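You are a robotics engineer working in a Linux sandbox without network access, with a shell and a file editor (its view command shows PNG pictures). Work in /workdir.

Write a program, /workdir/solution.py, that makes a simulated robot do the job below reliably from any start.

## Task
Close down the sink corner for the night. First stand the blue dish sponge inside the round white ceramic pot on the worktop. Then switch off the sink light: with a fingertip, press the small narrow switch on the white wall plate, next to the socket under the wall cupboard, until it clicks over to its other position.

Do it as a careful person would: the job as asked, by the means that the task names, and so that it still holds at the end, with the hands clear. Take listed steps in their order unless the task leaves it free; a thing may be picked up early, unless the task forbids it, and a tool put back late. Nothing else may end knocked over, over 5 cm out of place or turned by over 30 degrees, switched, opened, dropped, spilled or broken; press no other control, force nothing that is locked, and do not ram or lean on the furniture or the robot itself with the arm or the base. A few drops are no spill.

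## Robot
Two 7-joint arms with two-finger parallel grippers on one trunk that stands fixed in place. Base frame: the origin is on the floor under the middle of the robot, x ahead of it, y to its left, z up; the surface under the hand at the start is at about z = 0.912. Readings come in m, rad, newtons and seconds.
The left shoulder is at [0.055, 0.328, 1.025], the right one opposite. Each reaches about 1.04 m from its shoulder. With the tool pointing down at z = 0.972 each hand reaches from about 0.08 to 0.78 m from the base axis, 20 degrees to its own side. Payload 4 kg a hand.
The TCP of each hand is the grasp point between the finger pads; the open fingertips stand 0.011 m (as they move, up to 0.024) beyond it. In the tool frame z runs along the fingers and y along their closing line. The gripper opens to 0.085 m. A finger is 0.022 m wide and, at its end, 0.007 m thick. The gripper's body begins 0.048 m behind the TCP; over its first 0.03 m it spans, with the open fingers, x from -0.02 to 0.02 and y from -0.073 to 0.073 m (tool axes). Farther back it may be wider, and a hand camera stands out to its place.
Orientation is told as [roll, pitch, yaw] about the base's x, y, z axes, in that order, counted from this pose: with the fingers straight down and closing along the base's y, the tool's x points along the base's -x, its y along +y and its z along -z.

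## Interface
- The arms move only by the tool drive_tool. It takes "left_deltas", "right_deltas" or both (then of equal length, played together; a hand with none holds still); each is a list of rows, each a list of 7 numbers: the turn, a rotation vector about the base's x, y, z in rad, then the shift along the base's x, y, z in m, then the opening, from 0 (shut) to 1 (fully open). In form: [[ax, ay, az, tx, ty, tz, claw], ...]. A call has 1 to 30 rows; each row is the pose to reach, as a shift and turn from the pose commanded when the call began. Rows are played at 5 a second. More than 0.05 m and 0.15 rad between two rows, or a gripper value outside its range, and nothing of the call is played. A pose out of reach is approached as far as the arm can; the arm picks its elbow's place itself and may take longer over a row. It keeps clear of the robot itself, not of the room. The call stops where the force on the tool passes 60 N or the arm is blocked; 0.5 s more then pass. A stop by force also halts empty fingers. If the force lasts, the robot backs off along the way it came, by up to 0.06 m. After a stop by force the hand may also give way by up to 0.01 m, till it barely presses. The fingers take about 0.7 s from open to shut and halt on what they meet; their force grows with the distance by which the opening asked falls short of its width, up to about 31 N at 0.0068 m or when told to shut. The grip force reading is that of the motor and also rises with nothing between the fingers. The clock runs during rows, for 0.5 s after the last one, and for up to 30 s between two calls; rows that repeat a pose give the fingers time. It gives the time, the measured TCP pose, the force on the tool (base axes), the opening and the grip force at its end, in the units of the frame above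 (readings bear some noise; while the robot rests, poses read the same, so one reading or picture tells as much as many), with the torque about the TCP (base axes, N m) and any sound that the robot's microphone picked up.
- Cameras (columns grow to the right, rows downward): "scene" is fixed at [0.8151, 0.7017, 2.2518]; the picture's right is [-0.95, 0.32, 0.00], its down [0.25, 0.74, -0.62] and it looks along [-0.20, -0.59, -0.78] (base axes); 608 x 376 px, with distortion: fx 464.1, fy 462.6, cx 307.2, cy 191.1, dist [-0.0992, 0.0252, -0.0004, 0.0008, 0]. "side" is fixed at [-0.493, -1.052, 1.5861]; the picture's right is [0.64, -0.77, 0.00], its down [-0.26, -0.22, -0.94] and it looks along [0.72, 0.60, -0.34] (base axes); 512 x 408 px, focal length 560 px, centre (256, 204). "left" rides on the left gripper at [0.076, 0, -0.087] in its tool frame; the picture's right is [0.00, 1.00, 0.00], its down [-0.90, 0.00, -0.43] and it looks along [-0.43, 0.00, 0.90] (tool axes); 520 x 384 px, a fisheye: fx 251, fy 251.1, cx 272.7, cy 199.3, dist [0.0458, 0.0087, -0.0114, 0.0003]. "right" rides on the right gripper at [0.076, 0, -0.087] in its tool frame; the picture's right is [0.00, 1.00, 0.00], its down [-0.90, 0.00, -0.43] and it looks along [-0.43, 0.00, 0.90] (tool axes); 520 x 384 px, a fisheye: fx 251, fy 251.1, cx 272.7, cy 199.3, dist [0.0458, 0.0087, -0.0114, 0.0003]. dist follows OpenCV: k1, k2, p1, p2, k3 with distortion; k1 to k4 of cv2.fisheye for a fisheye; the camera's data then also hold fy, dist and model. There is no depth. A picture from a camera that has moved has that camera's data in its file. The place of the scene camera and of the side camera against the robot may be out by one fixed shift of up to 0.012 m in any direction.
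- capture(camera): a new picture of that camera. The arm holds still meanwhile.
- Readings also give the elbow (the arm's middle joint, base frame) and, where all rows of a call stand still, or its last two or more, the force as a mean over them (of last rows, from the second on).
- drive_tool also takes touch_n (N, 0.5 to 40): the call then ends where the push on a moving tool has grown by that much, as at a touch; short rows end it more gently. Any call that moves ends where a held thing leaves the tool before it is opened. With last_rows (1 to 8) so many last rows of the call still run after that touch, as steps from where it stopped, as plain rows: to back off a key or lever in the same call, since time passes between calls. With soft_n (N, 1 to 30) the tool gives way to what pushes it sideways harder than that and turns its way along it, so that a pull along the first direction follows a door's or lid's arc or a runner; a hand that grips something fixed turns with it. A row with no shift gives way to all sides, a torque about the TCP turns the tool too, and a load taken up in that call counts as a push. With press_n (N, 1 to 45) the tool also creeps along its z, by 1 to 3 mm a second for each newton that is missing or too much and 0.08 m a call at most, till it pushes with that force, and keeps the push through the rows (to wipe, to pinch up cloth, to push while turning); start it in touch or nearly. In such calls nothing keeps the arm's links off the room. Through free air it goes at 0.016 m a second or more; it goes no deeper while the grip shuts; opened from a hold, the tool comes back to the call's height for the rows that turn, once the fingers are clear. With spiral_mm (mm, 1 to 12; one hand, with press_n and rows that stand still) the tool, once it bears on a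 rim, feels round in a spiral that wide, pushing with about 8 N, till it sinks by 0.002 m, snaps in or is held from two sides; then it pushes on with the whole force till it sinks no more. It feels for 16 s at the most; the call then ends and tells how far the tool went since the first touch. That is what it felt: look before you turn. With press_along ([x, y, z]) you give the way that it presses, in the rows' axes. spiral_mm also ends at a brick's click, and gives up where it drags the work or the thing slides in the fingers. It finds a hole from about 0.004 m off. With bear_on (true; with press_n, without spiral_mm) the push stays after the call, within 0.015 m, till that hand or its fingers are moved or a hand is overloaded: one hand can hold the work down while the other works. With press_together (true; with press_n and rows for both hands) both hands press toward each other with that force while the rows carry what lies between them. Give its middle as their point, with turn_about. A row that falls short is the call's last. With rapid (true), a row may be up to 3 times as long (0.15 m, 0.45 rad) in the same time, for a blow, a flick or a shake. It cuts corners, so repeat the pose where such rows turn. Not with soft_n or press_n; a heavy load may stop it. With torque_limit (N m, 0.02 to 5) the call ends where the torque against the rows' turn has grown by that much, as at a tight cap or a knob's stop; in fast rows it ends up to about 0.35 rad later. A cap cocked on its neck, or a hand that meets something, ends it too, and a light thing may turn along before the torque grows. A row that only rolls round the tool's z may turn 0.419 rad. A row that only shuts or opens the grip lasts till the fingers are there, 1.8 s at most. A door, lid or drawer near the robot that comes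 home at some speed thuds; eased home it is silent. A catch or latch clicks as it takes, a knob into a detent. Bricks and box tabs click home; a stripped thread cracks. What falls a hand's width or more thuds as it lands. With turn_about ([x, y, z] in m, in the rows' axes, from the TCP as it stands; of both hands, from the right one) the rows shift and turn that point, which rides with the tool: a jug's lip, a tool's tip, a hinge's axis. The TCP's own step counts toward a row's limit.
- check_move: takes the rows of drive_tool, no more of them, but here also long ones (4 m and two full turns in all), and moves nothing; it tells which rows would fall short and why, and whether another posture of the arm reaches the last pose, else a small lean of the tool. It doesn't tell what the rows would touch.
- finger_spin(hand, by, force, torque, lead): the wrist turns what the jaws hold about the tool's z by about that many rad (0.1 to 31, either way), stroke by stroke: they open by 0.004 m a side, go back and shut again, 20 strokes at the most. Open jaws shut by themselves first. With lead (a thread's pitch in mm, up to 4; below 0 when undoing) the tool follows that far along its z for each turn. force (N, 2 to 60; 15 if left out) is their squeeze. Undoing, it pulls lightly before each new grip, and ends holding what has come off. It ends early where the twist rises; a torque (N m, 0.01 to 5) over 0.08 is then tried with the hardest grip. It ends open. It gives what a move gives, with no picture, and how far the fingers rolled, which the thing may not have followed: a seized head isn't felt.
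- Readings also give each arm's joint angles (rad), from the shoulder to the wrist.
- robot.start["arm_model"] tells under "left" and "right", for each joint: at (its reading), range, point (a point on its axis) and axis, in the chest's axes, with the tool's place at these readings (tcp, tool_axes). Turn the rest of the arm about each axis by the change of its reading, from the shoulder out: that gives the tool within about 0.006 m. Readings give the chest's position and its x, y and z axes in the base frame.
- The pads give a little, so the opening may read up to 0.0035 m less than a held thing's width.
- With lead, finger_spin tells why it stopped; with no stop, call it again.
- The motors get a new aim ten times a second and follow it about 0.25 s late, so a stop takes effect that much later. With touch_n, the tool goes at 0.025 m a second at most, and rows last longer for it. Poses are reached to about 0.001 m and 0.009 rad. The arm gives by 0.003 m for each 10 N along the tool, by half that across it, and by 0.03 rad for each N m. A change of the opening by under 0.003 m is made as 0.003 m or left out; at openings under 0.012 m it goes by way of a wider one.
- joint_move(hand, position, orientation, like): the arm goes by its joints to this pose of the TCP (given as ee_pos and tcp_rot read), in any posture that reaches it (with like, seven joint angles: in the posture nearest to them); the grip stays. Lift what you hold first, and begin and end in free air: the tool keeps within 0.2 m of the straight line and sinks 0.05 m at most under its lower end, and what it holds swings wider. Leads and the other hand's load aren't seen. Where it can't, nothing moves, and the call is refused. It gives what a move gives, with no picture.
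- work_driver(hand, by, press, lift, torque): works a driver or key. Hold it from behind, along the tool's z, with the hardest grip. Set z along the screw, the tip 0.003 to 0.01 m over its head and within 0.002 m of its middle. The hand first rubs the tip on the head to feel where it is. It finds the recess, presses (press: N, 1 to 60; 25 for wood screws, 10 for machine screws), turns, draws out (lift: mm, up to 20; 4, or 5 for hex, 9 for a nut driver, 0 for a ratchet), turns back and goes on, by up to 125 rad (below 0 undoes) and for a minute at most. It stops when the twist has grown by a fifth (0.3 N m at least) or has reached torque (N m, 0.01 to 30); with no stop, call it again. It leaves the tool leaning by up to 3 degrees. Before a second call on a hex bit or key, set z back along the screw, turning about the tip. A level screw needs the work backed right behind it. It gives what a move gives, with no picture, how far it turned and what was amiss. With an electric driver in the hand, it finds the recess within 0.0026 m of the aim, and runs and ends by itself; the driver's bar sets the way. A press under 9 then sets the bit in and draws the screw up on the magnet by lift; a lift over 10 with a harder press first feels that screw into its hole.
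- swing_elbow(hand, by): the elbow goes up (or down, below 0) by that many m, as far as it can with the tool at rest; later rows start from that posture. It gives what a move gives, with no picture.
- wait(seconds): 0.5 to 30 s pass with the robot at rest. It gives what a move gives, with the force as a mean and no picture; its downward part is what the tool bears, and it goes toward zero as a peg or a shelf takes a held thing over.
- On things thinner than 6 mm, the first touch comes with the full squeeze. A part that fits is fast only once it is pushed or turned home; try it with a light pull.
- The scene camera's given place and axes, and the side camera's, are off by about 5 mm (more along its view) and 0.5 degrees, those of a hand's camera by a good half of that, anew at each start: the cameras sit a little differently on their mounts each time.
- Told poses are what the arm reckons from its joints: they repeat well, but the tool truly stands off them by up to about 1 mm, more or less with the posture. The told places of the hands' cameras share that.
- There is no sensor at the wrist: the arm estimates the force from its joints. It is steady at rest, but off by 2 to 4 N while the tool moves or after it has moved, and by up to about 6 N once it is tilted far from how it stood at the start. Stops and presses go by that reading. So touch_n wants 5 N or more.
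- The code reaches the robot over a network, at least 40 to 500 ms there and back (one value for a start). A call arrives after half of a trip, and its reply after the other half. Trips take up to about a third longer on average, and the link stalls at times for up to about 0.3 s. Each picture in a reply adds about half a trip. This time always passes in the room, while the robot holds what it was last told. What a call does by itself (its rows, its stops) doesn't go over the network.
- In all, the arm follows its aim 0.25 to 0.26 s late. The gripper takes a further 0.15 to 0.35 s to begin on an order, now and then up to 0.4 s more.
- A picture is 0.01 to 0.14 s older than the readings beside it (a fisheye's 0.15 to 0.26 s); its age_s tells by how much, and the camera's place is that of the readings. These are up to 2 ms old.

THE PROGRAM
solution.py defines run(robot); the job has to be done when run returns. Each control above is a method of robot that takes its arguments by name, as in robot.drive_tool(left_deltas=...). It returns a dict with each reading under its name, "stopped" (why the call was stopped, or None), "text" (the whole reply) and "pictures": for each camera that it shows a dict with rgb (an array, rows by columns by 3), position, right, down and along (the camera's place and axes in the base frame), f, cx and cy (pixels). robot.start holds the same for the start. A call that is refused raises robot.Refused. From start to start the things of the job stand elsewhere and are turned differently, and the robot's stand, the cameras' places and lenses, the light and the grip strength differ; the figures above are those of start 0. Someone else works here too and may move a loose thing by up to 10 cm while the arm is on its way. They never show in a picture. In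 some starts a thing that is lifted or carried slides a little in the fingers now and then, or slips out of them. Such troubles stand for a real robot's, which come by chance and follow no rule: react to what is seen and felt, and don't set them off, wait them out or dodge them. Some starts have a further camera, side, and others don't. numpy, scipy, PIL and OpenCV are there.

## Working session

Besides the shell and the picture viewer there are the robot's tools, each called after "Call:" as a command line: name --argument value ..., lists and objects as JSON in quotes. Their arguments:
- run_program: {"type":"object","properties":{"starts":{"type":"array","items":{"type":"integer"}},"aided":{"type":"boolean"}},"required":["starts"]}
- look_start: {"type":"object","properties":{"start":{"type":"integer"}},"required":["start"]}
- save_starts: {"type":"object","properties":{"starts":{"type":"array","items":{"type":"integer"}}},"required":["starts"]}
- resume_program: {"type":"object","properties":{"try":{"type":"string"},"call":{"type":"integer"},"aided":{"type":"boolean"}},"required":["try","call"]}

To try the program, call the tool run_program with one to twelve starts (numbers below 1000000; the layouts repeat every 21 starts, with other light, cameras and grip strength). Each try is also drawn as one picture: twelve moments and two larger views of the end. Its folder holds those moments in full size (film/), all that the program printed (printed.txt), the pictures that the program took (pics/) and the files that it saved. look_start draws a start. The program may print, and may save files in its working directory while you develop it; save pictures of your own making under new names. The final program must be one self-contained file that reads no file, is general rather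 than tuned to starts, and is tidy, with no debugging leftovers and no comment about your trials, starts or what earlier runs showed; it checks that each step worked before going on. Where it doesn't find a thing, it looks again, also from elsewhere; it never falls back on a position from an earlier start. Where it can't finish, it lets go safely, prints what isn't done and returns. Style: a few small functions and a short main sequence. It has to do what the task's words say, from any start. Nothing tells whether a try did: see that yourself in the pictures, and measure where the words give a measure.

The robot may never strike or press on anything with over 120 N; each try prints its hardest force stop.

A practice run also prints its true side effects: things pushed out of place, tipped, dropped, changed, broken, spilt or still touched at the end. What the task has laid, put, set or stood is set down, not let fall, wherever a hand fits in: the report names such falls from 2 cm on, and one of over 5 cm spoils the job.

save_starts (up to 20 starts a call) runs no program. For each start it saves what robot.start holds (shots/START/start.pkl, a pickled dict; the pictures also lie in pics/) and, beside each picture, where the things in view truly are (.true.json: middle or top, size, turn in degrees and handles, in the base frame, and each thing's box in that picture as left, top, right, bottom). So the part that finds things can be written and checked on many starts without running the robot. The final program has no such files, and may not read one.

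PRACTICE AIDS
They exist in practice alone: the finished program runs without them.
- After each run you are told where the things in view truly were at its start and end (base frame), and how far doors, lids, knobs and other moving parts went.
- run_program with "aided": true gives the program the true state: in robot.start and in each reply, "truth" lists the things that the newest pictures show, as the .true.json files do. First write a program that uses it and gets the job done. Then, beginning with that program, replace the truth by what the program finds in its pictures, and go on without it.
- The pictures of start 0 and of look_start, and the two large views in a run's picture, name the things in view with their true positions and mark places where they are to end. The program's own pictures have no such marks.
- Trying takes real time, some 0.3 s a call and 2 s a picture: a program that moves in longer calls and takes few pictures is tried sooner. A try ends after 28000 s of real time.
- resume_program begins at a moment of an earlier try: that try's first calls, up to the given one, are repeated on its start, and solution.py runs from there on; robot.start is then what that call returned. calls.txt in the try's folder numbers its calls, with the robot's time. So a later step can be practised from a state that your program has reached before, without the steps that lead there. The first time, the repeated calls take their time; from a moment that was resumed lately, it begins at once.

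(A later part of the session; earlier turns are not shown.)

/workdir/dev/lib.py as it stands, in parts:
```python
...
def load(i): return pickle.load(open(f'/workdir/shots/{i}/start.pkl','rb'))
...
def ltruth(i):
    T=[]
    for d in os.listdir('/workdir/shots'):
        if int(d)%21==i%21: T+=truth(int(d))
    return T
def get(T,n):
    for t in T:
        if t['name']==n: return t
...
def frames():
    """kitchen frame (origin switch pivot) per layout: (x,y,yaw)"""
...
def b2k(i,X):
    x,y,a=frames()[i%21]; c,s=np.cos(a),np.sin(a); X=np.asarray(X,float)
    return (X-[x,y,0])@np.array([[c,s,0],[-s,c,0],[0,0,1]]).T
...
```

View /workdir/dev/logA.png

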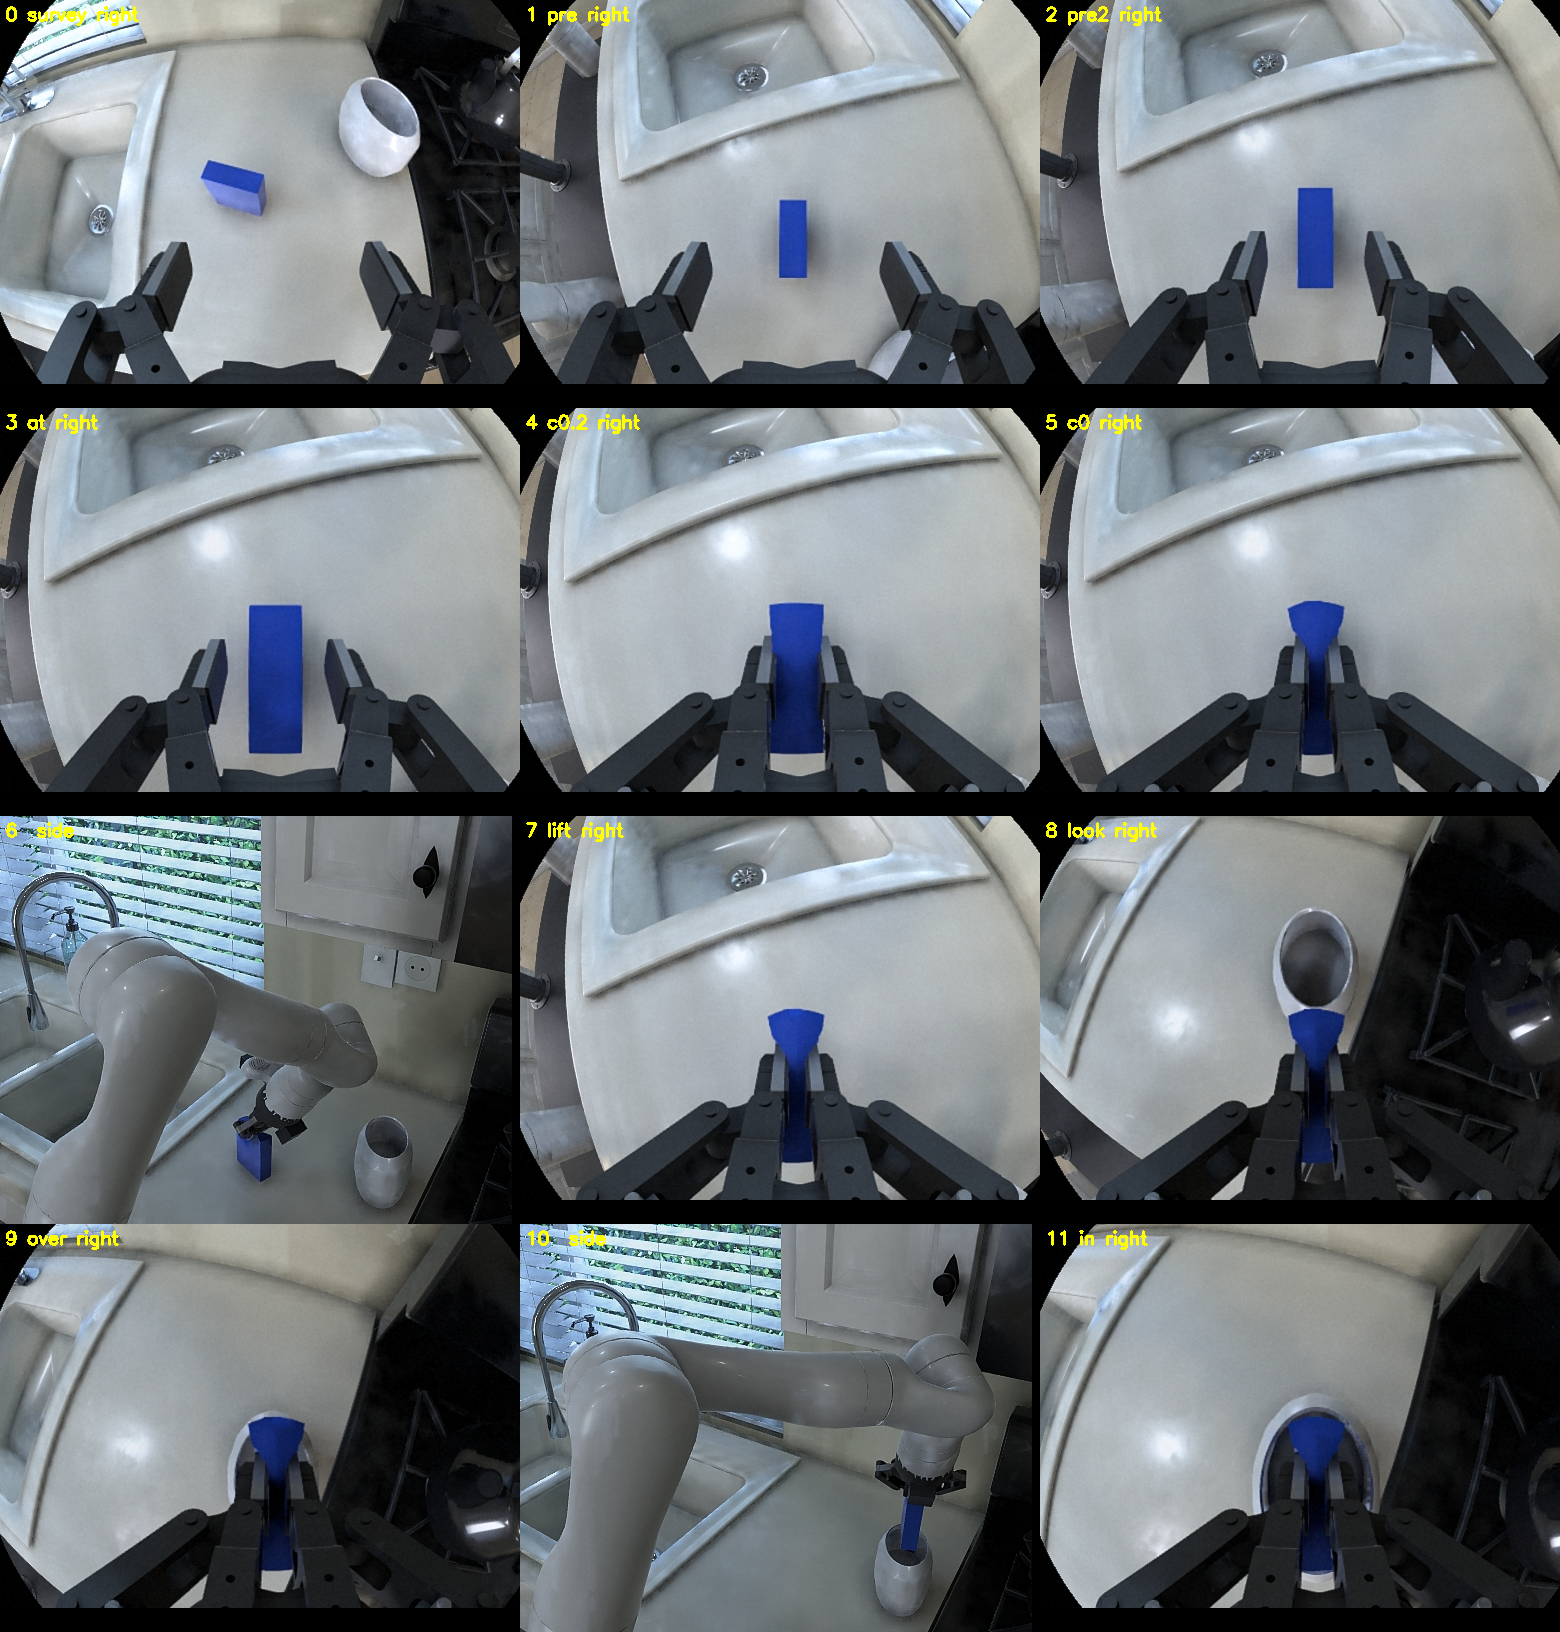

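View /workdir/dev/log.png

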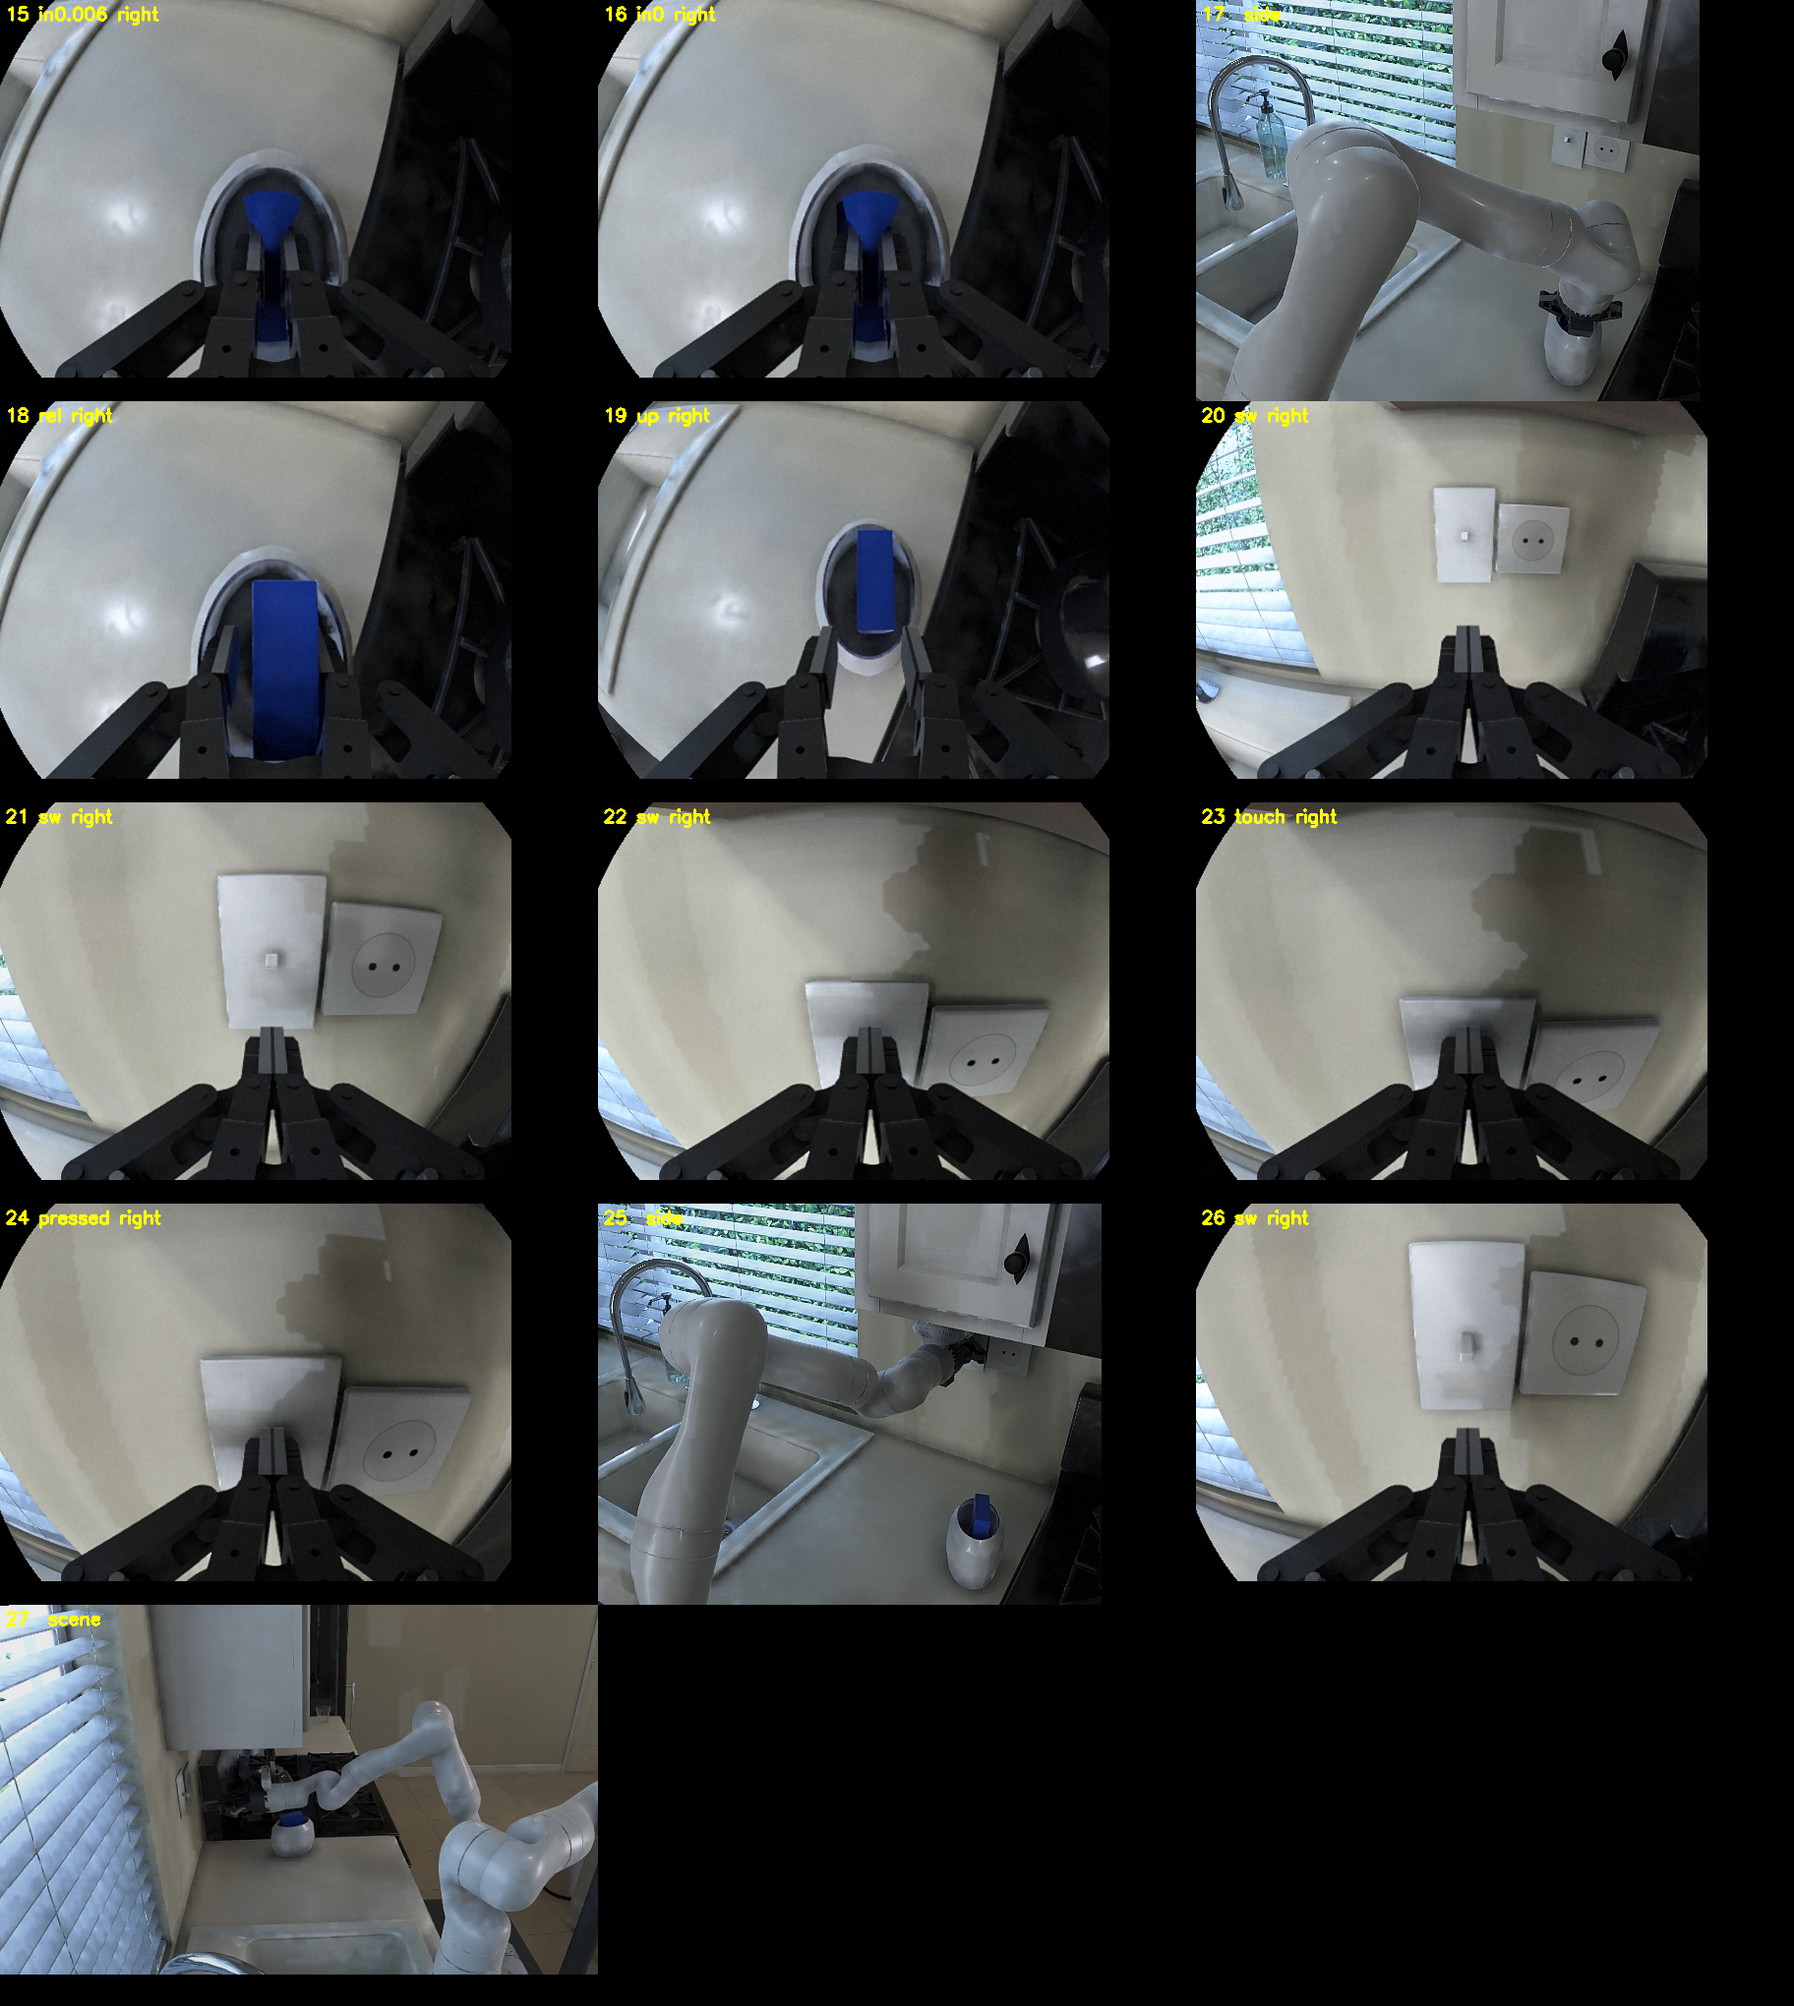

